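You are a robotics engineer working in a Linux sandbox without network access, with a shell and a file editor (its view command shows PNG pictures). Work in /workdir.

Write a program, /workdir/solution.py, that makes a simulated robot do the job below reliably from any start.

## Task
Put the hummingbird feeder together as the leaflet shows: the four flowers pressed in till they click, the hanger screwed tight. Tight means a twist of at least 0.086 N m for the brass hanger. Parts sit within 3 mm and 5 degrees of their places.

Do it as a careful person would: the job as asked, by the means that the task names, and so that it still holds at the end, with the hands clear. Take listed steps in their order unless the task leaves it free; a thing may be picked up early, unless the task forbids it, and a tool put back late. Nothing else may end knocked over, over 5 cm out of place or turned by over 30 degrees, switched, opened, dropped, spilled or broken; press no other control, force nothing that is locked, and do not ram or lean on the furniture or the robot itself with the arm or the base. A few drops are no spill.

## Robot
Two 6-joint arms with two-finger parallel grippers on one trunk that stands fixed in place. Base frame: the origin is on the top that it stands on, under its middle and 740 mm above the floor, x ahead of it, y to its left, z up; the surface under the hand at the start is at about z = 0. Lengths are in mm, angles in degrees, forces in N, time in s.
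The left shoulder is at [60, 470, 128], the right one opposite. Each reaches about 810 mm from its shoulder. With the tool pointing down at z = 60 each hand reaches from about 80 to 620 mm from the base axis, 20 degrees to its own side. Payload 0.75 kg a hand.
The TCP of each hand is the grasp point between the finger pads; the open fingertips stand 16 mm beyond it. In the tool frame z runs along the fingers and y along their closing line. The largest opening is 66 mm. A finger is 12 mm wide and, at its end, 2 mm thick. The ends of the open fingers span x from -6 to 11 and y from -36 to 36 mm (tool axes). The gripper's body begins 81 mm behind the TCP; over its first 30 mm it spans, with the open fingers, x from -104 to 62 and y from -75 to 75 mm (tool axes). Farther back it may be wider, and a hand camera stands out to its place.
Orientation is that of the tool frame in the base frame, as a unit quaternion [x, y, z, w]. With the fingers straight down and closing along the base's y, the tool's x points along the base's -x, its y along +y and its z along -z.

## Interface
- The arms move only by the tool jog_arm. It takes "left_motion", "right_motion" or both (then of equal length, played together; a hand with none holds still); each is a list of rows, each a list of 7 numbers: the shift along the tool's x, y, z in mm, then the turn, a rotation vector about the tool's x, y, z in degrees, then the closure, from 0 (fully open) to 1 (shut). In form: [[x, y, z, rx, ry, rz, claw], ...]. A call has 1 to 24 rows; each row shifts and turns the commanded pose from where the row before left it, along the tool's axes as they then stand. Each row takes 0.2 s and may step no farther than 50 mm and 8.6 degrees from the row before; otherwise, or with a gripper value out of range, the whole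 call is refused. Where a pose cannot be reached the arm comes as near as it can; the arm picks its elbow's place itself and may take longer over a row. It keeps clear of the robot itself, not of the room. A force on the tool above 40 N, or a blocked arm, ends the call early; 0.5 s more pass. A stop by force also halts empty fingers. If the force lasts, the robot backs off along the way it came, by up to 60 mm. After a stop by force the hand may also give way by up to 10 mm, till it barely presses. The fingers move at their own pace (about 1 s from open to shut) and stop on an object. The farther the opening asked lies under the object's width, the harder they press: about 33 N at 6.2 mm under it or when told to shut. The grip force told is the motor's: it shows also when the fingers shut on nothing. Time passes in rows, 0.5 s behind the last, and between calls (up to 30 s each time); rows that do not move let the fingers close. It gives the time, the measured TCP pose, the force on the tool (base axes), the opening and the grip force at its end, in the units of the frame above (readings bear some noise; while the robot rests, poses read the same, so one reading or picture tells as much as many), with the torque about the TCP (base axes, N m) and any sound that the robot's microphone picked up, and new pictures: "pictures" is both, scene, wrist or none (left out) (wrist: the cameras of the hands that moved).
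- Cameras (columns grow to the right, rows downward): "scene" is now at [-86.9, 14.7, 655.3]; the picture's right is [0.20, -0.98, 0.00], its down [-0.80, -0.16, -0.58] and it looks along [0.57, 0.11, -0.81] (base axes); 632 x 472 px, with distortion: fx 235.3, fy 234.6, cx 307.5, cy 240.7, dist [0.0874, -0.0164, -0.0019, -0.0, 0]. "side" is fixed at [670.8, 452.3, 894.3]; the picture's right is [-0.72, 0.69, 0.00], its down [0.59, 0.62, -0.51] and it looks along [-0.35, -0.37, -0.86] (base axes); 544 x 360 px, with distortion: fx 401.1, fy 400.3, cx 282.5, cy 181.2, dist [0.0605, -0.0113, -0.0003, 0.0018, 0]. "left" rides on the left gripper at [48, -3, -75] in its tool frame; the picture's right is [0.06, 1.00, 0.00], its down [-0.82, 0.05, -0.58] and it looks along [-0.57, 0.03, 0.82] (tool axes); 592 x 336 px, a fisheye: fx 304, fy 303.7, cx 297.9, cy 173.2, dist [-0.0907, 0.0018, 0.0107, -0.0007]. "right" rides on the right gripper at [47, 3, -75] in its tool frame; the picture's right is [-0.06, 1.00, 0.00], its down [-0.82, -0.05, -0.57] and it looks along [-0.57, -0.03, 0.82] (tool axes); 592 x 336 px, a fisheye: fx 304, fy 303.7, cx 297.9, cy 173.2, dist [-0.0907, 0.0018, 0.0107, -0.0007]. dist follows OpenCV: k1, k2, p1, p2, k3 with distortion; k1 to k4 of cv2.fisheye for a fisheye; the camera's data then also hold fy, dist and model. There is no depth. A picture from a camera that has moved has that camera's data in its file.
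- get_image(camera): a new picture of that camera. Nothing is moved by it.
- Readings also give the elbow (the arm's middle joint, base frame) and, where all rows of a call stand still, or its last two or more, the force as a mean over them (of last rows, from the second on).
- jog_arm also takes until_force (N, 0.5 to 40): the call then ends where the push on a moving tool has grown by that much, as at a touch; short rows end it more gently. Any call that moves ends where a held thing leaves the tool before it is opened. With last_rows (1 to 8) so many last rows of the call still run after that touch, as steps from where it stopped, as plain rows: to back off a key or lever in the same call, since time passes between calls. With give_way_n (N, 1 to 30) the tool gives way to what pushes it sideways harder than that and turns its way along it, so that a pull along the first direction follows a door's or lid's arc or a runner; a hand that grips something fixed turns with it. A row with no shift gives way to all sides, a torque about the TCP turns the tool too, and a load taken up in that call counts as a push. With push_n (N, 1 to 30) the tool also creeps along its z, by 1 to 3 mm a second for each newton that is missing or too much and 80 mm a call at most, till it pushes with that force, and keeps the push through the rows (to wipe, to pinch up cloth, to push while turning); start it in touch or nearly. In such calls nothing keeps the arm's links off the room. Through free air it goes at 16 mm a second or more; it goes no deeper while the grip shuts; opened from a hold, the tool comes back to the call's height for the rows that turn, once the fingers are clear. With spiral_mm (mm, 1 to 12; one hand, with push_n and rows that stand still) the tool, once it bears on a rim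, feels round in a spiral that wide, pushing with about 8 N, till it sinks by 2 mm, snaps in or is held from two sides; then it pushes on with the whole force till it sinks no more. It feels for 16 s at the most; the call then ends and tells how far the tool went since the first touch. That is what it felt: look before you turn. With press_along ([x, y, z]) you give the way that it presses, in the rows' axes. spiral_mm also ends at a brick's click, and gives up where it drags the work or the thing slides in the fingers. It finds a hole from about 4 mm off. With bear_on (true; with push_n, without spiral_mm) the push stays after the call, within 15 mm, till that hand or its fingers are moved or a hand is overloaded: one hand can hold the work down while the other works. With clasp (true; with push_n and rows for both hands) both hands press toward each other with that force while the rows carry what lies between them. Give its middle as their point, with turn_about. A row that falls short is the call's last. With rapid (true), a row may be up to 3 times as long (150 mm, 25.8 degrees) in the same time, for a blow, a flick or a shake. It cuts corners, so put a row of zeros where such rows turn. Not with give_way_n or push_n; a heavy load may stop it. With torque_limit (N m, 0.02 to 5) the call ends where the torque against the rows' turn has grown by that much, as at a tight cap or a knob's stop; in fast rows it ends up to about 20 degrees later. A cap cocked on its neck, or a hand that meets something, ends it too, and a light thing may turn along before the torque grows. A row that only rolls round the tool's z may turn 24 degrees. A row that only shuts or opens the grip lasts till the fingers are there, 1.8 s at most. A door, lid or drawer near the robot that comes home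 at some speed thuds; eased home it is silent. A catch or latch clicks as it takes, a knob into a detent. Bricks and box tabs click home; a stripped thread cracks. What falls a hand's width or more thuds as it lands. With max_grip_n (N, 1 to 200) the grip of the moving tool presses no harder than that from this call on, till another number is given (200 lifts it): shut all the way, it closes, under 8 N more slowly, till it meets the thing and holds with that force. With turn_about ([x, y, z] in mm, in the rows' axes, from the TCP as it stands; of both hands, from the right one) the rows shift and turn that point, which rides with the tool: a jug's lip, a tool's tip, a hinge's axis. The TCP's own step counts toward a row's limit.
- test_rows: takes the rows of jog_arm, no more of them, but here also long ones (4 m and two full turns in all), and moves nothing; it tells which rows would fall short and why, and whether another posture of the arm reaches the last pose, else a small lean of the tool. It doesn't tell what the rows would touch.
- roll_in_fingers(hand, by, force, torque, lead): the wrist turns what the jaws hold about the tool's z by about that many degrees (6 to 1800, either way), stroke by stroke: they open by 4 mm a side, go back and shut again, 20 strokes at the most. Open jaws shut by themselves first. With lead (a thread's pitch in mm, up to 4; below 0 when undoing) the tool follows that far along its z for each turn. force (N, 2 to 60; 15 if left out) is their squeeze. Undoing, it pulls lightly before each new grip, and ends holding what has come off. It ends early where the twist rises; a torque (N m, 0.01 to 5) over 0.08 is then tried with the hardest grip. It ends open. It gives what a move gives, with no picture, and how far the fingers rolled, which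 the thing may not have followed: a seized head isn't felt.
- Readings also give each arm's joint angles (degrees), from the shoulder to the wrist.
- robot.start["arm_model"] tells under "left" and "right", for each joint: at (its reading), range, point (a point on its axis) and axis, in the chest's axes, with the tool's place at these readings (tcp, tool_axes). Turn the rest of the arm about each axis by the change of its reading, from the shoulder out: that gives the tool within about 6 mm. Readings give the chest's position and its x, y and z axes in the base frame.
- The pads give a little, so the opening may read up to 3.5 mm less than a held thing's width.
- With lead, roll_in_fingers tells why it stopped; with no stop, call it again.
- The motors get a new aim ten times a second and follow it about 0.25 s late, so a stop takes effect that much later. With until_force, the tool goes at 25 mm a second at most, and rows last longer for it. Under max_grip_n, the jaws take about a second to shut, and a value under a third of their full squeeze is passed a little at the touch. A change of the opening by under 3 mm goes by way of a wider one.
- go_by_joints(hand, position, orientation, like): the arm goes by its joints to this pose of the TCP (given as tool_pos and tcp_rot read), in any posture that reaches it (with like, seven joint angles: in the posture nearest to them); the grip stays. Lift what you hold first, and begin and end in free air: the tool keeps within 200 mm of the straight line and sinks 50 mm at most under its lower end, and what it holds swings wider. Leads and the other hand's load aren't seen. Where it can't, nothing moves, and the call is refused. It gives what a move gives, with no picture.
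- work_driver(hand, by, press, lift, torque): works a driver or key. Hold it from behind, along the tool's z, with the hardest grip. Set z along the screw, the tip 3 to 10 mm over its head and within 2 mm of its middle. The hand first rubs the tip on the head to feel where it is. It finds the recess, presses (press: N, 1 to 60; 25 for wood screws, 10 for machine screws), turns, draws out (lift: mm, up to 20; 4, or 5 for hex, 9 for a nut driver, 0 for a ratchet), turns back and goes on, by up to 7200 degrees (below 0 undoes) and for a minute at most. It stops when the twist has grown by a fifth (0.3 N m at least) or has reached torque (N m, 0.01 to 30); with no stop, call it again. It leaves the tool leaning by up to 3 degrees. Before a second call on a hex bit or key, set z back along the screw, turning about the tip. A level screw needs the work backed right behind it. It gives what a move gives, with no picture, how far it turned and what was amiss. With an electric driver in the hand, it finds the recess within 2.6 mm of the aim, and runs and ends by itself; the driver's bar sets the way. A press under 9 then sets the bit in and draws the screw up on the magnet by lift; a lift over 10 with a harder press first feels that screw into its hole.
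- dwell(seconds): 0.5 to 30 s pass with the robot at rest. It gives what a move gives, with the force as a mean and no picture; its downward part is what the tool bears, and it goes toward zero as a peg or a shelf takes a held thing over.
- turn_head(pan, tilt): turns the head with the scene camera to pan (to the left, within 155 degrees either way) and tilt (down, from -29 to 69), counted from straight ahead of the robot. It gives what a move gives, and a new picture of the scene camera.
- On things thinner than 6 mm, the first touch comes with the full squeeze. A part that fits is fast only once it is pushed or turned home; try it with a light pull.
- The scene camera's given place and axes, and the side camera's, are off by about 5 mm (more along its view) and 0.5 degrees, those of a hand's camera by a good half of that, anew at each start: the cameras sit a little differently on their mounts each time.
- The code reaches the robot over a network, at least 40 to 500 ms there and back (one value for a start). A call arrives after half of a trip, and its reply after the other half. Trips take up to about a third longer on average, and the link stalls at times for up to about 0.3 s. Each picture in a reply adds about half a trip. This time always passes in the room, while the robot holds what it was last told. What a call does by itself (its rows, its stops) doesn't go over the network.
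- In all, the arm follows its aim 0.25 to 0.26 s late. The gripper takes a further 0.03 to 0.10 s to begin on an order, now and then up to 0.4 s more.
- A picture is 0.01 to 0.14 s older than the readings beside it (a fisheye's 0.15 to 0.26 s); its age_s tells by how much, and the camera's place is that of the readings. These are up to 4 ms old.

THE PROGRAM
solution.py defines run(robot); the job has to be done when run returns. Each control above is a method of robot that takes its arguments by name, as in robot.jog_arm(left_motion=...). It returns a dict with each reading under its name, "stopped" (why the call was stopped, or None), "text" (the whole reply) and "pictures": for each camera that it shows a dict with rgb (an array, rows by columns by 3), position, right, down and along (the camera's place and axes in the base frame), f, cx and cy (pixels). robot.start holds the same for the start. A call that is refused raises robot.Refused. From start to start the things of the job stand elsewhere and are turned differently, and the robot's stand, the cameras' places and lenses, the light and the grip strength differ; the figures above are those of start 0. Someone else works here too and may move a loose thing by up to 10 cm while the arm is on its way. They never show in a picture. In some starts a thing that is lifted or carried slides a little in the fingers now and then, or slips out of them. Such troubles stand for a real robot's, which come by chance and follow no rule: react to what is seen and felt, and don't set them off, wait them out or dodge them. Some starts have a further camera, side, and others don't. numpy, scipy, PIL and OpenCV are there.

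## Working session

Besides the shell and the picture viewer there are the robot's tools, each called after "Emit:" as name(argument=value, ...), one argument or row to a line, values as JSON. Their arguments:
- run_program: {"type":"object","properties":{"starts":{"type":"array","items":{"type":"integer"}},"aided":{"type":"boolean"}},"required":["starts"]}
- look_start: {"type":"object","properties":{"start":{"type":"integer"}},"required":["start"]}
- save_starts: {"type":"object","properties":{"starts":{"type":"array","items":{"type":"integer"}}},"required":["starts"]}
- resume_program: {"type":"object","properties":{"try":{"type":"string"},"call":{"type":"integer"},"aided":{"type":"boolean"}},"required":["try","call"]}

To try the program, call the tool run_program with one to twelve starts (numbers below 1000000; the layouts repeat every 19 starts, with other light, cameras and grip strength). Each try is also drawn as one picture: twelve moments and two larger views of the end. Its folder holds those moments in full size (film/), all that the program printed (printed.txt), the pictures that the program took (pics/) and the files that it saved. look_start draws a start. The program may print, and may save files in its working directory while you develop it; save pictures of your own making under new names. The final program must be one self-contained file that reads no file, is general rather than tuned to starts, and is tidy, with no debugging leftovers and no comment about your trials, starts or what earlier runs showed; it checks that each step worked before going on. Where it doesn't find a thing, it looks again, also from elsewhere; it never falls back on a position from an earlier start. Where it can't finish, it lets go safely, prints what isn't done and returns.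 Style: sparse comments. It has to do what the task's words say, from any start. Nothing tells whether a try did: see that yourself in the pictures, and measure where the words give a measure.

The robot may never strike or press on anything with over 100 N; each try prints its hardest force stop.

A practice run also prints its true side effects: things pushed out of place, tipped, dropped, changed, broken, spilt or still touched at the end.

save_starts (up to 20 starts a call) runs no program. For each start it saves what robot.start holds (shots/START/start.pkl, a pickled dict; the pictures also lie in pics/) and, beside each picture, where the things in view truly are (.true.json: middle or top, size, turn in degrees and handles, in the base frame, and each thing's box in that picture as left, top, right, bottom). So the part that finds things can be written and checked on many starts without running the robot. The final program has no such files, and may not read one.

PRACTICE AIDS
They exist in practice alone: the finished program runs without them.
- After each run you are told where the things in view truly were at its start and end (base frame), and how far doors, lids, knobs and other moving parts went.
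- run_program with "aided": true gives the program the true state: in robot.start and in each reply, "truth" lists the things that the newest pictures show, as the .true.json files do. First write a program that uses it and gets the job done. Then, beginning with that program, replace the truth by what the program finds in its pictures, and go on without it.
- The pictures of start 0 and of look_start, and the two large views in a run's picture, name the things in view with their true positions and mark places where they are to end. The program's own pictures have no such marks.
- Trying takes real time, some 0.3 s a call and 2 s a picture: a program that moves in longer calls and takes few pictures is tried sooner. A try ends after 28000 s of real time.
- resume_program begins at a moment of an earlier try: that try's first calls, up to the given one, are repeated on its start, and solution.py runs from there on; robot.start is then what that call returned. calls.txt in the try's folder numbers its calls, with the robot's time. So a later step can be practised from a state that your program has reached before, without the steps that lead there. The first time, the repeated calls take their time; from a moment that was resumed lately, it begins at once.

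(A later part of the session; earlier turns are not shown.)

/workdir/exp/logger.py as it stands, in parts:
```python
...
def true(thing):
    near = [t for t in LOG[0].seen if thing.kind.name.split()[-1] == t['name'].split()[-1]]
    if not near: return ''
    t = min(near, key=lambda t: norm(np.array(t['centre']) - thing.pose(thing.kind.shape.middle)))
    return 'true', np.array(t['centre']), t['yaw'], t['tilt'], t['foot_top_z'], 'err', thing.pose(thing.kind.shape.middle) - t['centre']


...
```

Emit:
run_program(
  starts=[119,120,121,122,123,125,126,128,131,133,134,136],
  aided=true,
)

```text
start 119: the program ran to its end; ended at 854 s after 539 calls; force stops 0; side effects: none; picture: runs/016_start119/film.png
truly, at the start (base frame, mm): feeder basin middle [372.0, 87.0, 39.0], turned 138.0 degrees; feeder cover middle [456.0, 388.0, 14.0], turned -61.0 degrees; ant guard cup middle [256.0, 344.0, 11.0], turned 160.0 degrees; brass hanger middle [382.0, -141.0, 58.0], turned 88.0 degrees; feeder flower middle [460.0, -356.0, 12.0], turned -163.0 degrees; feeder flower middle [238.0, -177.0, 12.0], turned 126.0 degrees; feeder flower middle [503.0, -161.0, 12.0], turned 90.0 degrees; feeder flower middle [499.0, -267.0, 12.0], turned -137.0 degrees; drying board middle [352.0, -197.0, 14.0], turned -95.0 degrees; feeder leaflet middle [692.0, 228.0, 133.0], turned -94.0 degrees
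truly, at the end (base frame, mm): feeder basin middle [208.0, 24.0, 39.0], turned 81.0 degrees; feeder cover middle [208.0, 24.0, 34.0], turned 147.0 degrees; ant guard cup middle [208.0, 25.0, 59.0], turned -159.0 degrees; brass hanger middle [208.0, 24.0, 112.0], turned -47.0 degrees; feeder flower middle [168.0, 50.0, 35.0], turned -175.0 degrees; feeder flower middle [248.0, -2.0, 35.0], turned 17.0 degrees; feeder flower middle [182.0, -16.0, 35.0], turned 108.0 degrees; feeder flower middle [234.0, 64.0, 35.0], turned 65.0 degrees; drying board middle [352.0, -197.0, 14.0], turned -95.0 degrees
DROP cover 26
Setback: dropped
Fitted the cover, 0.7 mm from its place.
Fitted the flower, 1.5 mm from its place.
Fitted the flower, 1.0 mm from its place.
DROP flower 14
Setback: dropped
DROP flower 60
Setback: dropped
Fitted the flower, 0.5 mm from its place.
Fitted the flower, 1.1 mm from its place.
DROP ant guard cup 10
Setback: dropped
Fitted the ant guard cup, 1.4 mm from its place.
DROP hanger 13
Setback: dropped
Setback: the hanger is not to be seen
Setback: the hanger is not to be seen
Fitted the hanger, 1.6 mm from its place.
The feeder is put together.

start 120: the program ran to its end; ended at 1268 s after 671 calls; force stops 0; side effects: none; picture: runs/016_start120/film.png
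truly, at the start (base frame, mm): feeder basin middle [402.0, -95.0, 39.0], turned 88.0 degrees; feeder cover middle [380.0, 143.0, 14.0], turned 132.0 degrees; ant guard cup middle [154.0, 179.0, 11.0], turned 168.0 degrees; brass hanger middle [209.0, -300.0, 42.0], turned 160.0 degrees; feeder flower middle [211.0, -140.0, 12.0], turned 142.0 degrees; feeder flower middle [481.0, -364.0, 12.0], turned -77.0 degrees; feeder flower middle [262.0, -198.0, 12.0], turned -69.0 degrees; feeder flower middle [428.0, -288.0, 12.0], turned -46.0 degrees; drying board middle [320.0, -330.0, 14.0], turned -90.0 degrees; feeder leaflet middle [618.0, -67.0, 133.0], turned -92.0 degrees
truly, at the end (base frame, mm): feeder basin middle [247.0, 26.0, 39.0], turned 33.0 degrees; feeder cover middle [247.0, 25.0, 34.0], turned 5.0 degrees; ant guard cup middle [247.0, 25.0, 59.0], turned 123.0 degrees; brass hanger middle [247.0, 26.0, 111.0], turned -168.0 degrees; feeder flower middle [295.0, 30.0, 35.0], turned -164.0 degrees; feeder flower middle [251.0, -22.0, 35.0], turned 166.0 degrees; feeder flower middle [243.0, 73.0, 35.0], turned -125.0 degrees; feeder flower middle [199.0, 21.0, 35.0], turned 146.0 degrees; drying board middle [320.0, -330.0, 14.0], turned -90.0 degrees
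DROP cover 0
Setback: dropped
Fitted the cover, 0.3 mm from its place.
DROP flower 30
Setback: dropped
Fitted the flower, 0.5 mm from its place.
Setback: the flower is not properly gripped
Setback: the flower is not where it was
Fitted the flower, 1.4 mm from its place.
Fitted the flower, 0.7 mm from its place.
DROP flower 42
Setback: dropped
Fitted the flower, 1.7 mm from its place.
DROP ant guard cup 44
Setback: dropped
Setback: the ant guard cup is not where it was
Fitted the ant guard cup, 1.2 mm from its place.
DROP hanger 58
Setback: dropped
Setback: no way to handle the hanger
Setback: no way to handle the hanger
Setback: no way to handle the hanger
Setback: no way to handle the hanger
Setback: the hanger is not to be seen
Setback: the hanger is not where it was
Setback: the hanger is not where it was
Not done: hanger

start 121: the program ran to its end; ended at 843 s after 526 calls; force stops 0; side effects: none; picture: runs/016_start121/film.png
truly, at the start (base frame, mm): feeder basin middle [218.0, 49.0, 39.0], turned -102.0 degrees; feeder cover middle [316.0, 280.0, 14.0], turned -101.0 degrees; ant guard cup middle [143.0, 259.0, 11.0], turned 160.0 degrees; brass hanger middle [237.0, -204.0, 58.0], turned 92.0 degrees; feeder flower middle [547.0, -119.0, 12.0], turned 24.0 degrees; feeder flower middle [409.0, -61.0, 12.0], turned 84.0 degrees; feeder flower middle [240.0, -125.0, 12.0], turned 91.0 degrees; feeder flower middle [384.0, 0.0, 12.0], turned 168.0 degrees; feeder leaflet middle [584.0, 268.0, 133.0], turned -86.0 degrees; drying board middle [283.0, -272.0, 14.0], turned -90.0 degrees
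truly, at the end (base frame, mm): feeder basin middle [212.0, 15.0, 39.0], turned -111.0 degrees; feeder cover middle [212.0, 15.0, 34.0], turned -143.0 degrees; ant guard cup middle [212.0, 15.0, 59.0], turned -156.0 degrees; brass hanger middle [212.0, 15.0, 111.0], turned 10.0 degrees; feeder flower middle [183.0, 54.0, 35.0], turned 106.0 degrees; feeder flower middle [250.0, 44.0, 35.0], turned 100.0 degrees; feeder flower middle [240.0, -23.0, 35.0], turned 158.0 degrees; feeder flower middle [173.0, -13.0, 35.0], turned 110.0 degrees; drying board middle [283.0, -272.0, 14.0], turned -90.0 degrees; feeder leaflet middle [584.0, 268.0, 133.0], turned -86.0 degrees
Fitted the cover, 0.3 mm from its place.
DROP flower 8
Setback: dropped
Fitted the flower, 0.5 mm from its place.
DROP flower 17
Setback: dropped
Fitted the flower, 0.7 mm from its place.
Fitted the flower, 0.8 mm from its place.
Setback: the flower has not clicked
Fitted the flower, 1.3 mm from its place.
DROP ant guard cup 4
Setback: dropped
Fitted the ant guard cup, 0.4 mm from its place.
DROP hanger 77
Setback: dropped
Fitted the hanger, 0.8 mm from its place.
The feeder is put together.

start 122: the program ran to its end; ended at 1352 s after 913 calls; force stops 0; side effects: none; picture: runs/016_start122/film.png
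truly, at the start (base frame, mm): feeder basin middle [444.0, 166.0, 39.0], turned -71.0 degrees; feeder cover middle [345.0, 431.0, 14.0], turned -59.0 degrees; ant guard cup middle [204.0, 234.0, 11.0], turned -2.0 degrees; brass hanger middle [411.0, -219.0, 58.0], turned 21.0 degrees; feeder flower middle [389.0, 11.0, 12.0], turned 12.0 degrees; feeder flower middle [128.0, -64.0, 12.0], turned -155.0 degrees; feeder flower middle [373.0, -383.0, 12.0], turned -146.0 degrees; feeder flower middle [530.0, -27.0, 12.0], turned 88.0 degrees; drying board middle [370.0, -180.0, 14.0], turned -90.0 degrees; feeder leaflet middle [704.0, 168.0, 133.0], turned -85.0 degrees
truly, at the end (base frame, mm): feeder basin middle [224.0, -5.0, 39.0], turned -111.0 degrees; feeder cover middle [224.0, -5.0, 34.0], turned -114.0 degrees; ant guard cup middle [224.0, -5.0, 59.0], turned 84.0 degrees; brass hanger middle [224.0, -5.0, 111.0], turned 55.0 degrees; feeder flower middle [204.0, -49.0, 35.0], turned 43.0 degrees; feeder flower middle [243.0, 39.0, 35.0], turned -66.0 degrees; feeder flower middle [180.0, 15.0, 35.0], turned -141.0 degrees; feeder flower middle [267.0, -25.0, 35.0], turned 113.0 degrees; drying board middle [367.0, -183.0, 14.0], turned -88.0 degrees
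DROP cover 62
Setback: dropped
Fitted the cover, 0.7 mm from its place.
DROP flower 44
Setback: dropped
Setback: the flower is not where it was
DROP flower 25
Setback: dropped
Fitted the flower, 1.0 mm from its place.
Fitted the flower, 1.1 mm from its place.
Fitted the flower, 0.5 mm from its place.
Fitted the flower, 1.0 mm from its place.
DROP ant guard cup 6
Setback: dropped
Setback: the ant guard cup is not where it was
Fitted the ant guard cup, 0.4 mm from its place.
DROP hanger 77
Setback: dropped
Setback: the hanger does not sit right
Setback: the hanger is not where it was
Setback: no hanger is to be seen
Setback: no hanger is to be seen
Setback: no hanger is to be seen
Setback: no hanger is to be seen
"solution.py", line 1761, in call
    if s.last.get('clock', 0) > CLOCK_LIMIT: raise TimeoutError('clock')
                                             ^^^^^^^^^^^^^^^^^^^^^^^^^^^
TimeoutError: clock

start 123: the program ran to its end; ended at 734 s after 450 calls; force stops 0; side effects: none; picture: runs/016_start123/film.png
truly, at the start (base frame, mm): feeder basin middle [391.0, 4.0, 39.0], turned 167.0 degrees; feeder cover middle [192.0, 300.0, 14.0], turned 137.0 degrees; ant guard cup middle [224.0, 36.0, 11.0], turned 179.0 degrees; brass hanger middle [490.0, -255.0, 42.0], turned -160.0 degrees; feeder flower middle [362.0, -145.0, 12.0], turned 90.0 degrees; feeder flower middle [214.0, -115.0, 12.0], turned -31.0 degrees; feeder flower middle [150.0, -229.0, 12.0], turned -36.0 degrees; feeder flower middle [480.0, -183.0, 12.0], turned 129.0 degrees; drying board middle [370.0, -280.0, 14.0], turned -90.0 degrees; feeder leaflet middle [702.0, 88.0, 133.0], turned -88.0 degrees
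truly, at the end (base frame, mm): feeder basin middle [224.0, -2.0, 39.0], turned -150.0 degrees; feeder cover middle [224.0, -1.0, 34.0], turned 57.0 degrees; ant guard cup middle [49.0, 66.0, 22.0], turned 167.0 degrees; brass hanger middle [490.0, -255.0, 42.0], turned -160.0 degrees; feeder flower middle [264.0, -28.0, 35.0], turned 88.0 degrees; feeder flower middle [184.0, 25.0, 35.0], turned 41.0 degrees; feeder flower middle [198.0, -41.0, 35.0], turned -21.0 degrees; feeder flower middle [250.0, 39.0, 35.0], turned -106.0 degrees; drying board middle [370.0, -280.0, 14.0], turned -90.0 degrees
DROP cover 136
Setback: dropped
Fitted the cover, 0.1 mm from its place.
DROP flower 37
Setback: dropped
DROP flower 54
Setback: dropped
Fitted the flower, 0.7 mm from its place.
Fitted the flower, 0.4 mm from its place.
Fitted the flower, 1.4 mm from its place.
Fitted the flower, 0.8 mm from its place.
DROP ant guard cup 44
Setback: dropped
Setback: the left arm stopped: out of reach
Setback: the left arm stopped: out of reach
Setback: the left arm stopped: out of reach
Setback: the left arm stopped: out of reach
Setback: the left arm stopped: out of reach
Setback: the left arm stopped: out of reach
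Setback: the left arm stopped: out of reach
Not done: ant guard cup, hanger

start 125: the program ran to its end; ended at 927 s after 612 calls; force stops 0; side effects: none; picture: runs/016_start125/film.png
truly, at the start (base frame, mm): feeder basin middle [433.0, 145.0, 39.0], turned 83.0 degrees; feeder cover middle [390.0, 398.0, 14.0], turned -159.0 degrees; ant guard cup middle [156.0, 196.0, 11.0], turned 71.0 degrees; brass hanger middle [485.0, -234.0, 58.0], turned -126.0 degrees; feeder flower middle [266.0, -10.0, 12.0], turned -16.0 degrees; feeder flower middle [353.0, -30.0, 12.0], turned -146.0 degrees; feeder flower middle [265.0, -308.0, 12.0], turned 59.0 degrees; feeder flower middle [174.0, -168.0, 12.0], turned -87.0 degrees; drying board middle [431.0, -217.0, 14.0], turned -99.0 degrees; feeder leaflet middle [705.0, 127.0, 133.0], turned -92.0 degrees
truly, at the end (base frame, mm): feeder basin middle [234.0, -4.0, 39.0], turned -49.0 degrees; feeder cover middle [234.0, -4.0, 34.0], turned 101.0 degrees; ant guard cup middle [234.0, -4.0, 59.0], turned -150.0 degrees; brass hanger middle [234.0, -4.0, 111.0], turned -151.0 degrees; feeder flower middle [281.0, 5.0, 35.0], turned 12.0 degrees; feeder flower middle [244.0, -51.0, 35.0], turned -155.0 degrees; feeder flower middle [187.0, -13.0, 35.0], turned 72.0 degrees; feeder flower middle [225.0, 43.0, 35.0], turned -87.0 degrees; drying board middle [431.0, -217.0, 14.0], turned -99.0 degrees
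DROP cover 46
Setback: dropped
Fitted the cover, 0.9 mm from its place.
DROP flower 18
Setback: dropped
DROP flower 53
Setback: dropped
Fitted the flower, 1.5 mm from its place.
Fitted the flower, 0.6 mm from its place.
Fitted the flower, 0.6 mm from its place.
Fitted the flower, 0.7 mm from its place.
DROP ant guard cup 11
Setback: dropped
Fitted the ant guard cup, 0.3 mm from its place.
DROP hanger 74
Setback: dropped
Fitted the hanger, 0.5 mm from its place.
The feeder is put together.

start 126: the program ran to its end; ended at 566 s after 360 calls; force stops 0; side effects: none; picture: runs/016_start126/film.png
truly, at the start (base frame, mm): feeder basin middle [188.0, 85.0, 39.0], turned -94.0 degrees; feeder cover middle [296.0, 356.0, 14.0], turned 4.0 degrees; ant guard cup middle [158.0, 284.0, 11.0], turned -44.0 degrees; brass hanger middle [189.0, -114.0, 58.0], turned -100.0 degrees; feeder flower middle [305.0, -188.0, 12.0], turned 166.0 degrees; feeder flower middle [423.0, -194.0, 12.0], turned -106.0 degrees; feeder flower middle [356.0, 9.0, 12.0], turned 140.0 degrees; feeder flower middle [137.0, -300.0, 12.0], turned -11.0 degrees; feeder leaflet middle [532.0, 138.0, 133.0], turned -88.0 degrees; drying board middle [188.0, -184.0, 14.0], turned -92.0 degrees
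truly, at the end (base frame, mm): feeder basin middle [225.0, 34.0, 39.0], turned -110.0 degrees; feeder cover middle [224.0, 33.0, 34.0], turned -79.0 degrees; ant guard cup middle [225.0, 33.0, 59.0], turned 74.0 degrees; brass hanger middle [183.0, -67.0, 16.0], turned 49.0 degrees; feeder flower middle [177.0, 24.0, 35.0], turned -157.0 degrees; feeder flower middle [234.0, -14.0, 35.0], turned -7.0 degrees; feeder flower middle [272.0, 43.0, 35.0], turned -96.0 degrees; feeder flower middle [215.0, 80.0, 35.0], turned -24.0 degrees; drying board middle [188.0, -184.0, 14.0], turned -92.0 degrees; feeder leaflet middle [532.0, 138.0, 133.0], turned -88.0 degrees
Setback: the cover is not where it was
Fitted the cover, 0.9 mm from its place.
DROP flower 52
Setback: dropped
Setback: no clear way for the right arm
DROP flower 4
Setback: dropped
Fitted the flower, 1.2 mm from its place.
Fitted the flower, 1.2 mm from its place.
Fitted the flower, 2.9 mm from its place.
Fitted the flower, 0.5 mm from its place.
DROP ant guard cup 18
Setback: dropped
Fitted the ant guard cup, 1.3 mm from its place.
DROP hanger 30
Setback: dropped
Setback: no way to handle the hanger
Setback: no way to handle the hanger
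Setback: no way to handle the hanger
Setback: no way to handle the hanger
Setback: no way to handle the hanger
Setback: no way to handle the hanger
Setback: no way to handle the hanger
Not done: hanger

start 128: the program ran to its end; ended at 1010 s after 545 calls; force stops 0; side effects: none; picture: runs/016_start128/film.png
truly, at the start (base frame, mm): feeder basin middle [391.0, 139.0, 39.0], turned -47.0 degrees; feeder cover middle [333.0, 458.0, 14.0], turned 11.0 degrees; ant guard cup middle [107.0, 206.0, 11.0], turned 146.0 degrees; brass hanger middle [277.0, -41.0, 42.0], turned 111.0 degrees; feeder flower middle [522.0, -113.0, 12.0], turned 160.0 degrees; feeder flower middle [480.0, -291.0, 12.0], turned -19.0 degrees; feeder flower middle [552.0, -35.0, 12.0], turned -150.0 degrees; feeder flower middle [536.0, -268.0, 12.0], turned 14.0 degrees; drying board middle [370.0, -180.0, 14.0], turned -90.0 degrees; feeder leaflet middle [707.0, 174.0, 133.0], turned -96.0 degrees
truly, at the end (base frame, mm): feeder basin middle [207.0, 74.0, 39.0], turned -110.0 degrees; feeder cover middle [207.0, 75.0, 34.0], turned -112.0 degrees; ant guard cup middle [207.0, 74.0, 59.0], turned -62.0 degrees; brass hanger middle [207.0, 74.0, 111.0], turned -132.0 degrees; feeder flower middle [252.0, 56.0, 35.0], turned 141.0 degrees; feeder flower middle [163.0, 93.0, 35.0], turned -42.0 degrees; feeder flower middle [189.0, 30.0, 35.0], turned 168.0 degrees; feeder flower middle [226.0, 119.0, 35.0], turned 45.0 degrees; drying board middle [370.0, -180.0, 14.0], turned -90.0 degrees
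Fitted the cover, 0.8 mm from its place.
DROP flower 29
Setback: dropped
Fitted the flower, 0.5 mm from its place.
Setback: the flower has not clicked
Fitted the flower, 3.5 mm from its place.
DROP flower 27
Setback: dropped
Fitted the flower, 1.0 mm from its place.
Fitted the flower, 0.8 mm from its place.
DROP ant guard cup 96
Setback: dropped
Setback: the ant guard cup is not where it was
Fitted the ant guard cup, 1.1 mm from its place.
DROP hanger 93
Setback: dropped
Fitted the hanger, 1.3 mm from its place.
The feeder is put together.

start 131: the program ran to its end; ended at 1024 s after 621 calls; force stops 0; side effects: none; picture: runs/016_start131/film.png
truly, at the start (base frame, mm): feeder basin middle [362.0, 161.0, 39.0], turned -167.0 degrees; feeder cover middle [296.0, 410.0, 14.0], turned -29.0 degrees; ant guard cup middle [108.0, 98.0, 11.0], turned -137.0 degrees; brass hanger middle [222.0, -244.0, 42.0], turned -62.0 degrees; feeder flower middle [429.0, -167.0, 12.0], turned 6.0 degrees; feeder flower middle [487.0, -356.0, 12.0], turned 152.0 degrees; feeder flower middle [297.0, -4.0, 12.0], turned 53.0 degrees; feeder flower middle [129.0, -28.0, 12.0], turned -161.0 degrees; drying board middle [320.0, -230.0, 14.0], turned -90.0 degrees; feeder leaflet middle [643.0, 196.0, 133.0], turned -86.0 degrees
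truly, at the end (base frame, mm): feeder basin middle [256.0, -17.0, 39.0], turned 161.0 degrees; feeder cover middle [256.0, -18.0, 34.0], turned -109.0 degrees; ant guard cup middle [256.0, -16.0, 59.0], turned 14.0 degrees; brass hanger middle [256.0, -17.0, 111.0], turned -104.0 degrees; feeder flower middle [240.0, -63.0, 35.0], turned 11.0 degrees; feeder flower middle [211.0, -2.0, 35.0], turned 13.0 degrees; feeder flower middle [272.0, 28.0, 35.0], turned 43.0 degrees; feeder flower middle [301.0, -34.0, 35.0], turned 158.0 degrees; drying board middle [320.0, -230.0, 14.0], turned -90.0 degrees
Fitted the cover, 0.8 mm from its place.
Fitted the flower, 0.5 mm from its place.
Fitted the flower, 0.5 mm from its place.
DROP flower 3
Setback: dropped
Fitted the flower, 1.6 mm from its place.
DROP flower 56
Setback: dropped
Setback: no way to handle the flower
Setback: no way to handle the flower
Setback: no way to handle the flower
Setback: no way to handle the flower
Setback: no way to handle the flower
Setback: no clear way for the right arm
Fitted the flower, 0.4 mm from its place.
DROP ant guard cup 43
Setback: dropped
Setback: no clear way for the left arm
Fitted the ant guard cup, 1.7 mm from its place.
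DROP hanger 34
Setback: dropped
Setback: the hanger is not where it was
Setback: the hanger does not sit right
Fitted the hanger, 2.4 mm from its place.
The feeder is put together.

start 133: the program ran to its end; ended at 1008 s after 578 calls; force stops 0; side effects: none; picture: runs/016_start133/film.png
truly, at the start (base frame, mm): feeder basin middle [440.0, 10.0, 39.0], turned 91.0 degrees; feeder cover middle [533.0, 336.0, 14.0], turned -132.0 degrees; ant guard cup middle [230.0, 251.0, 11.0], turned 48.0 degrees; brass hanger middle [263.0, -154.0, 42.0], turned -116.0 degrees; feeder flower middle [495.0, -237.0, 12.0], turned -26.0 degrees; feeder flower middle [479.0, -129.0, 12.0], turned 141.0 degrees; feeder flower middle [270.0, 10.0, 12.0], turned -39.0 degrees; feeder flower middle [238.0, -267.0, 12.0], turned 150.0 degrees; drying board middle [370.0, -280.0, 14.0], turned -90.0 degrees; feeder leaflet middle [651.0, -5.0, 133.0], turned -90.0 degrees
truly, at the end (base frame, mm): feeder basin middle [225.0, -6.0, 39.0], turned 16.0 degrees; feeder cover middle [224.0, -6.0, 34.0], turned 105.0 degrees; ant guard cup middle [224.0, -6.0, 59.0], turned 90.0 degrees; brass hanger middle [225.0, -6.0, 111.0], turned -25.0 degrees; feeder flower middle [212.0, 41.0, 35.0], turned -126.0 degrees; feeder flower middle [236.0, -52.0, 35.0], turned 135.0 degrees; feeder flower middle [271.0, 7.0, 35.0], turned 60.0 degrees; feeder flower middle [178.0, -18.0, 35.0], turned -12.0 degrees; drying board middle [370.0, -280.0, 14.0], turned -90.0 degrees
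Fitted the cover, 1.0 mm from its place.
DROP flower 20
Setback: dropped
Setback: no clear way for the left arm
Fitted the flower, 1.7 mm from its place.
Setback: the flower is not where it was
Setback: the flower is not where it was
DROP flower 47
Setback: dropped
Fitted the flower, 2.6 mm from its place.
Fitted the flower, 2.1 mm from its place.
Fitted the flower, 0.9 mm from its place.
DROP ant guard cup 93
Setback: dropped
Fitted the ant guard cup, 0.8 mm from its place.
DROP hanger 76
Setback: dropped
Setback: the hanger does not sit right
Fitted the hanger, 1.7 mm from its place.
The feeder is put together.

start 134: the program ran to its end; ended at 759 s after 477 calls; force stops 0; side effects: none; picture: runs/016_start134/film.png
truly, at the start (base frame, mm): feeder basin middle [351.0, 80.0, 39.0], turned -38.0 degrees; feeder cover middle [306.0, 442.0, 14.0], turned -125.0 degrees; ant guard cup middle [132.0, 141.0, 11.0], turned 136.0 degrees; brass hanger middle [245.0, -99.0, 42.0], turned -54.0 degrees; feeder flower middle [479.0, -273.0, 12.0], turned 165.0 degrees; feeder flower middle [534.0, -28.0, 12.0], turned -167.0 degrees; feeder flower middle [241.0, -183.0, 12.0], turned -17.0 degrees; feeder flower middle [499.0, -217.0, 12.0], turned 159.0 degrees; drying board middle [370.0, -180.0, 14.0], turned -90.0 degrees; feeder leaflet middle [641.0, 309.0, 133.0], turned -86.0 degrees
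truly, at the end (base frame, mm): feeder basin middle [207.0, 24.0, 39.0], turned -120.0 degrees; feeder cover middle [206.0, 23.0, 34.0], turned 150.0 degrees; ant guard cup middle [207.0, 23.0, 59.0], turned -78.0 degrees; brass hanger middle [225.0, -36.0, 74.0], turned -105.0 degrees; feeder flower middle [231.0, 65.0, 35.0], turned -154.0 degrees; feeder flower middle [248.0, -1.0, 35.0], turned -48.0 degrees; feeder flower middle [182.0, -18.0, 35.0], turned -116.0 degrees; feeder flower middle [165.0, 47.0, 35.0], turned -121.0 degrees; drying board middle [370.0, -180.0, 14.0], turned -90.0 degrees; feeder leaflet middle [641.0, 309.0, 133.0], turned -86.0 degrees
Setback: the basin is not where it was
Setback: the left arm stopped: stopped in row 10 (left hand): the held thing left the tool; the commanded pose is now the measured one
Setback: the left arm stopped: stopped in row 7 (left hand): the held thing left the tool; the commanded pose is now the measured one
DROP cover 113
Setback: dropped
Fitted the cover, 0.5 mm from its place.
DROP flower 54
Setback: dropped
DROP flower 27
Setback: dropped
Fitted the flower, 0.7 mm from its place.
Fitted the flower, 2.1 mm from its place.
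Fitted the flower, 0.3 mm from its place.
Fitted the flower, 1.0 mm from its place.
DROP ant guard cup 73
Setback: dropped
Setback: the ant guard cup is not where it was
Setback: the ant guard cup is not where it was
Fitted the ant guard cup, 0.9 mm from its place.
DROP hanger 61
Setback: dropped
Setback: the hanger is not where it was
Setback: no way to handle the hanger
Setback: no way to handle the hanger
Setback: no way to handle the hanger
Setback: no way to handle the hanger
Setback: no way to handle the hanger
Setback: no way to handle the hanger
Not done: hanger

start 136: the program ran to its end; ended at 1110 s after 672 calls; force stops 0; side effects: none; picture: runs/016_start136/film.png
truly, at the start (base frame, mm): feeder basin middle [412.0, 108.0, 39.0], turned 106.0 degrees; feeder cover middle [366.0, 336.0, 14.0], turned -11.0 degrees; ant guard cup middle [229.0, 131.0, 11.0], turned -50.0 degrees; brass hanger middle [492.0, -130.0, 58.0], turned -130.0 degrees; feeder flower middle [176.0, -215.0, 12.0], turned -58.0 degrees; feeder flower middle [481.0, -51.0, 12.0], turned 12.0 degrees; feeder flower middle [196.0, 10.0, 12.0], turned 7.0 degrees; feeder flower middle [249.0, 30.0, 12.0], turned -80.0 degrees; drying board middle [429.0, -213.0, 14.0], turned -112.0 degrees; feeder leaflet middle [679.0, 279.0, 133.0], turned -86.0 degrees
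truly, at the end (base frame, mm): feeder basin middle [224.0, -48.0, 39.0], turned 9.0 degrees; feeder cover middle [225.0, -47.0, 34.0], turned -170.0 degrees; ant guard cup middle [224.0, -47.0, 59.0], turned 129.0 degrees; brass hanger middle [224.0, -48.0, 111.0], turned 148.0 degrees; feeder flower middle [216.0, 0.0, 35.0], turned -166.0 degrees; feeder flower middle [233.0, -95.0, 35.0], turned 69.0 degrees; feeder flower middle [272.0, -39.0, 35.0], turned -22.0 degrees; feeder flower middle [178.0, -56.0, 35.0], turned -48.0 degrees; drying board middle [429.0, -213.0, 14.0], turned -112.0 degrees; feeder leaflet middle [679.0, 279.0, 133.0], turned -86.0 degrees
DROP cover 106
Setback: dropped
Fitted the cover, 1.0 mm from its place.
Fitted the flower, 0.7 mm from its place.
DROP flower 28
Setback: dropped
Fitted the flower, 1.2 mm from its place.
Fitted the flower, 0.6 mm from its place.
DROP flower 58
Setback: dropped
Fitted the flower, 2.4 mm from its place.
DROP ant guard cup 61
Setback: dropped
Fitted the ant guard cup, 0.8 mm from its place.
DROP hanger 85
Setback: dropped
Setback: the hanger does not sit right
Setback: the hanger is not where it was
Fitted the hanger, 0.7 mm from its place.
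The feeder is put together.
```

```bash
cd /workdir && cp -r src old/src_016 && cat > sk.sh <<'EOF'
#!/bin/bash
# sk.sh run pattern-from [max lines] : skeleton of the notes after the pattern
sed -n "/$2/,\$p" runs/$1/notes.txt | grep "SETB\|register\|plan ->\|measure ->\|screw\|make_fast\|accept\|DROP\|>> \|close_on" | sed 's/cover<[^>]*> //; s/(true \(\[[^]]*\]\) \([-0-9]*\)\.00 \([0-9]*\) ([^)]*) err \(\[[^]]*\]\))/T\1 y\2 t\3 E\4/; s/(true.*//; s/  */ /g' | cut -c1-${4:-170} | head -${3:-40}
EOF
chmod +x sk.sh; for s in 122 133 136 131; do echo == $s; ./sk.sh 016_start$s "screw " 7; grep " tw " runs/016_start$s/notes.txt | wc -l; done
```

```text
== 122
[585 849s p227] screw right hanger<244.9 -10.8 74.1 y90 t0.7>
[598 873s p227] close_on right hanger<239.8 -9.8 70.3 y-80 t0.0>
[609 891s p227] close_on right hanger<241.1 -10.3 70.3 y100 t0.0>
[620 909s p227] close_on right hanger<239.2 -9.9 70.3 y-79 t0.0>
[632 928s p227] close_on right hanger<239.1 -10.9 70.3 y100 t0.0>
[644 948s p227] close_on right hanger<237.3 -11.2 70.3 y-79 t0.0>
[654 964s p227] close_on right hanger<237.1 -12.5 70.3 y101 t0.0>
62
== 133
[461 782s p181] screw right hanger<223.8 -4.8 73.1 y30 t1.0>
[472 805s p181] close_on right hanger<220.1 -2.8 72.7 y-77 t0.0>
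[483 826s p181] close_on right hanger<219.6 -4.5 72.0 y103 t0.0>
[493 844s p181] close_on right hanger<218.8 -4.5 71.5 y-77 t0.0>
[503 863s p181] close_on right hanger<218.9 -5.2 71.1 y104 t0.0>
[514 883s p181] close_on right hanger<219.1 -4.2 70.5 y-77 t0.0>
[525 903s p181] close_on right hanger<219.3 -5.3 70.3 y103 t0.0>
63
== 136
[539 864s p197] screw right hanger<222.3 -30.9 72.9 y75 t1.0>
[551 887s p197] close_on right hanger<220.3 -27.0 71.9 y-78 t0.0>
[561 905s p197] close_on right hanger<220.8 -31.2 71.4 y102 t0.0>
[571 923s p197] close_on right hanger<219.8 -30.3 70.8 y-77 t0.0>
[581 941s p197] close_on right hanger<220.4 -36.8 70.3 y103 t0.0>
[592 960s p197] close_on right hanger<218.7 -35.4 70.3 y-77 t0.0>
[603 979s p197] close_on right hanger<220.2 -38.9 70.3 y102 t0.0>
71
== 131
[504 805s p203] screw right hanger<260.6 -10.5 73.1 y120 t0.6>
[515 828s p203] close_on right hanger<260.6 -10.2 72.5 y-84 t0.0>
[526 848s p203] close_on right hanger<260.3 -11.9 71.7 y97 t0.0>
[538 869s p203] close_on right hanger<259.4 -10.3 71.0 y-83 t0.0>
[548 887s p203] close_on right hanger<259.2 -12.9 70.5 y97 t0.0>
[559 907s p203] close_on right hanger<258.2 -13.4 70.3 y-83 t0.0>
[569 925s p203] close_on right hanger<258.6 -16.0 70.3 y97 t0.0>
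63
```

```bash
cd /workdir && for s in 122 133 136 131; do echo == $s; sed -n '/ screw /,$p' runs/016_start$s/notes.txt | grep -m1 -A9 " accept " | grep "accept\|locate.*hanger\|measure\|SETB" | sed 's/(true \(\[[^]]*\]\) \([-0-9]*\)\.00 \([0-9]*\) ([^)]*) err \(\[[^]]*\]\))/T\1 y\2 t\3/g; s/  */ /g' | cut -c1-220; done; grep " tw " runs/016_start122/notes.txt | awk '{printf "%d:%s ", $5, $6} END {print ""}'
```

```text
== 122
[687 1018s p227] accept right hanger<230.8 -17.4 70.3 y48 t0.0> 2.50
[689 1018s p229] locate -> p228 hanger fit<209.2 -18.5 70.5 y50 t0.0> 0.40/18
[689 1018s p229] locate -> p229 hanger fit<220.3 -9.0 71.9 y156 t0.0> 0.23/23
[689 1018s p229] measure -> hanger<213.8 -18.3 68.5 y48 t0.0> cover<224.4 -5.9 19.6 y156 t0.0> rel <4.7 15.6 48.9 y-109 t0.0> T[224. -5. 111.] y55 t0 T[224. -5. 34.] y-114 t0
[689 1018s p229] SETBACK the hanger does not sit right
== 133
[556 962s p181] accept right hanger<217.5 -7.1 70.3 y-22 t0.0> 2.50
[558 962s p183] locate -> p182 hanger fit<216.2 -7.4 70.7 y129 t0.0> 0.50/18
[558 962s p183] locate -> p183 hanger fit<218.2 -6.7 70.7 y-23 t0.0> 0.97/107
[558 962s p183] measure -> hanger<216.9 -9.4 69.2 y-22 t0.0> cover<217.1 -6.7 19.6 y-49 t0.0> rel <2.0 -1.9 49.6 y27 t0.0> T[226. -7. 111.] y-22 t0 T[226. -6. 34.] y108 t0
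[558 962s p183] SETBACK the hanger does not sit right
== 136
[640 1042s p197] accept right hanger<216.4 -43.0 70.3 y-36 t0.0> 2.50
[642 1042s p199] locate -> p198 hanger fit<212.7 -54.5 70.2 y103 t0.0> 0.30/13
[642 1042s p199] locate -> p199 hanger fit<224.8 -47.4 70.6 y-28 t0.0> 0.96/90
[642 1042s p199] measure -> hanger<219.2 -42.0 71.9 y-36 t0.0> cover<222.5 -48.3 19.6 y8 t0.0> rel <-2.4 6.7 52.3 y-44 t0.0> T[224. -48. 111.] y152 t0 T[225. -48. 34.] y-166 t0
[642 1042s p199] SETBACK the hanger does not sit right
== 131
[600 981s p203] accept right hanger<256.3 -17.3 70.3 y79 t0.0> 2.50
[602 981s p205] locate -> p204 hanger fit<256.9 -17.5 70.7 y58 t0.0> 0.47/24
[602 981s p205] locate -> p205 hanger fit<257.6 -18.8 69.5 y82 t0.0> 0.81/68
[602 981s p205] measure -> hanger<258.0 -14.3 70.0 y79 t0.0> cover<257.9 -17.6 19.6 y-15 t0.0> rel <-0.7 3.3 50.4 y94 t0.0> T[257. -17. 111.] y-99 t0 T[258. -17. 34.] y-105 t0
[602 981s p205] SETBACK the hanger does not sit right
9:0.08 39:0.10 69:0.10 99:0.10 129:0.08 149:0.06 149:0.06 0:0.08 30:0.06 60:0.11 90:0.04 120:0.06 149:0.11 149:0.03 0:0.08 29:0.08 59:0.08 89:0.07 119:0.10 149:0.06 149:-0.01 0:0.10 29:0.05 59:0.06 89:0.10 119:0.09 149:0.09 149:0.01 0:0.09 30:0.08 60:0.09 89:0.07 120:0.08 149:0.05 149:0.00 0:0.11 29:0.07 59:0.08 89:0.07 119:0.09 149:0.05 149:0.01 0:0.11 29:0.05 59:0.10 89:0.04 119:0.08 150:0.04 150:0.01 0:0.07 30:0.07 60:0.05 90:0.07 119:0.13 149:0.09 149:0.06 0:0.19 5:0.20 11:0.27 17:0.20 23:0.28 23:0.04 
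```

```bash
cd /workdir && for s in 120 126 134; do echo == $s; ./sk.sh 016_start$s "DROP hanger" 60 150 | grep -v close_on | awk '!/no way/ || !n++' | head -16; done; echo == 123; ./sk.sh 016_start123 "DROP ant" 5; grep -A3 -m1 "out of reach" runs/016_start123/notes.txt | cut -c1-400; grep -B4 -m1 "out of reach" runs/016_start123/notes.txt | cut -c1-170 | head -4
```

```text
== 120
[461 837s p172] DROP hanger 57.81
[463 840s p172] SETBACK dropped
[470 855s p174] register -> hanger<266.9 -101.6 11.2 y131 t95.9> T[296. -78. 7.] y131 t96 E[1.5 2.7 0.1]
[470 855s p174] SETBACK no way to handle the hanger
[475 871s p178] plan -> 0 (grip34 70) <169.7 240.0 11.2 y90 t96.0> <211.9 240.0 16.9 y180 t154.0> False
[487 891s p182] plan -> 0 (grip34 65) <244.9 260.1 11.2 y-60 t96.0> <207.6 238.6 16.2 y30 t149.0> False
[499 922s p185] register -> hanger<244.0 263.0 11.8 y-60 t96.0> T[205. 238. 7.] y-60 t96 E[4.2 4.7 0.6]
[499 922s p185] plan -> 0 (grip35 -45) <250.0 260.0 0.0 y90 t0.0> <260.6 262.8 41.0 y-165 t135.0> False
[508 937s p189] plan -> 0 (grip35 -45) <370.0 180.0 0.0 y90 t0.0> <377.8 187.8 41.0 y-135 t135.0> False
[519 962s p192] register -> hanger<369.0 182.3 -0.0 y136 t0.3> T[366. 179. 42.] y-45 t0 E[ 2.9 3.5 -1.5]
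[519 962s p192] plan -> 0 (grip66 0) <224.5 8.2 70.3 y0 t0.0> <224.5 8.2 132.3 y75 t180.0> True
[529 974s p196] plan -> 0 (grip66 0) <224.5 8.2 70.3 y0 t0.0> <224.5 8.2 132.3 y105 t180.0> True
[533 984s p198] measure -> hanger<220.6 9.1 93.6 y105 t0.2> rel <-3.1 -6.8 74.0 y123 t0.2> T[218. 5. 136.] y-75 t1 E[ 2.6 4. -1.9] 
[536 987s p200] measure -> hanger<226.6 14.2 82.1 y105 t0.2> rel <1.0 -0.1 62.5 y123 t0.2> T[224. 10. 124.] y-75 t1 E[ 2.6 4. -1.4] 
[540 991s p202] measure -> hanger<225.8 14.4 73.5 y105 t1.1> rel <-0.8 1.2 53.9 y123 t1.1> T[224. 10. 116.] y-75 t0 E[ 2.2 3.7 -2. ] 
[540 991s p202] screw left hanger<225.8 14.4 73.5 y105 t1.1>
== 126
[344 531s p127] DROP hanger 29.57
[346 533s p127] SETBACK dropped
[353 547s p129] register -> hanger<153.9 -42.5 7.6 y50 t82.5> T[183. -67. 16.] y49 t81 E[ 2.4 -0.3 -3.2]
[353 547s p129] SETBACK no way to handle the hanger
== 134
[454 708s p170] DROP hanger 61.05
[456 710s p170] SETBACK dropped
[463 726s p172] register -> hanger<240.3 -13.7 19.6 y78 t4.7> T[225. -36. 74.] y-105 t0 E[ 13.3 19.6 -14.1]
[463 726s p172] plan -> 1 (grip66 0) <212.0 21.3 70.3 y0 t0.0> <212.0 21.3 132.3 y-120 t180.0> True
[465 730s p173] SETBACK the hanger is not where it was
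[471 742s p175] register -> hanger<233.3 -30.4 37.7 y-143 t77.9> T[225. -36. 74.] y-105 t0 E[ 19.8 43.6 -27.9]
[471 742s p175] SETBACK no way to handle the hanger
== 123
[334 500s p128] DROP ant guard cup 43.83
[336 503s p128] SETBACK dropped
[343 518s p130] register -> cup<52.4 60.3 22.7 y-150 t82.1> T[49. 66. 22.] y167 t82 E[-2.3 3.6 2.2]
[343 518s p130] plan -> 1 (grip63 0) <220.0 0.0 0.0 y0 t0.0> <222.1 2.1 71.0 y-135 t180.0> True
[352 534s p133] close_on right basin<200.5 -90.5 0.2 y61 t0.0>
[373 571s p139]    >> left hand out of reach, approached as far as the arm can: row 3 (row 3: the arm would meet the robot's body; short by 8.0 mm and 0.0 degrees)
[373 571s p139]    SETBACK the left arm stopped: out of reach
[373 571s p139] recover left
[373 571s p139]  let_go left
[369 568s p137]   travel -> left <15.4 121.0 64.8 y121 t122.9> err [ 0.7 -0.5 -0.9  0.2  0.2  0. ] [-122.     3.5  143.2   88.5   46.1 -142.9]
[370 568s p138]   locate -> p138 ant guard cup fit<50.7 60.0 21.8 y-150 t82.6> 0.85/206
[371 570s p138]   line -> left <30.3 93.5 43.1 y121 t122.9> err [-0.8  0.4  0.3  0.1  0.  -0.2] F [0.3 3.4 2.5]
[372 570s p139]   locate -> p139 ant guard cup fit<50.5 59.9 21.4 y-150 t82.5> 0.82/256
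```

```bash
cd /workdir; ls; cat build.sh; wc -l src/*
```

```text
__pycache__
an1.py
build.sh
dev.py
exp
kin.py
lg.py
mk.sh
mock.py
mont.py
obs.pkl
old
pics
plot.py
runs
shots
show.py
shp.py
sk.sh
solution.py
src
start0
sub.py
summ.py
t1.py
t10.py
t11.py
t12.py
t13.py
t14.py
t15.py
t16.py
t17.py
t18.py
t19.py
t2.py
t20.py
t21.py
t22.py
t23.py
t24.py
t25.py
t26.py
t27.py
t28.py
t29.py
t3.py
t30.py
t31.py
t32.py
t33.py
t34.py
t35.py
t4.py
t5.py
t6.py
t7.py
t8.py
t9.py
v
#!/bin/bash
# usage: build.sh [extra files]
cat src/[a-z]_*.py "$@" > solution.py; python3 -m py_compile solution.py && wc -l solution.py
  145 src/a_geom.py
  293 src/b_vision.py
  157 src/c_parts.py
  310 src/d_arm.py
  326 src/e_room.py
  105 src/f_plan.py
  411 src/g_job.py
 1747 total
```

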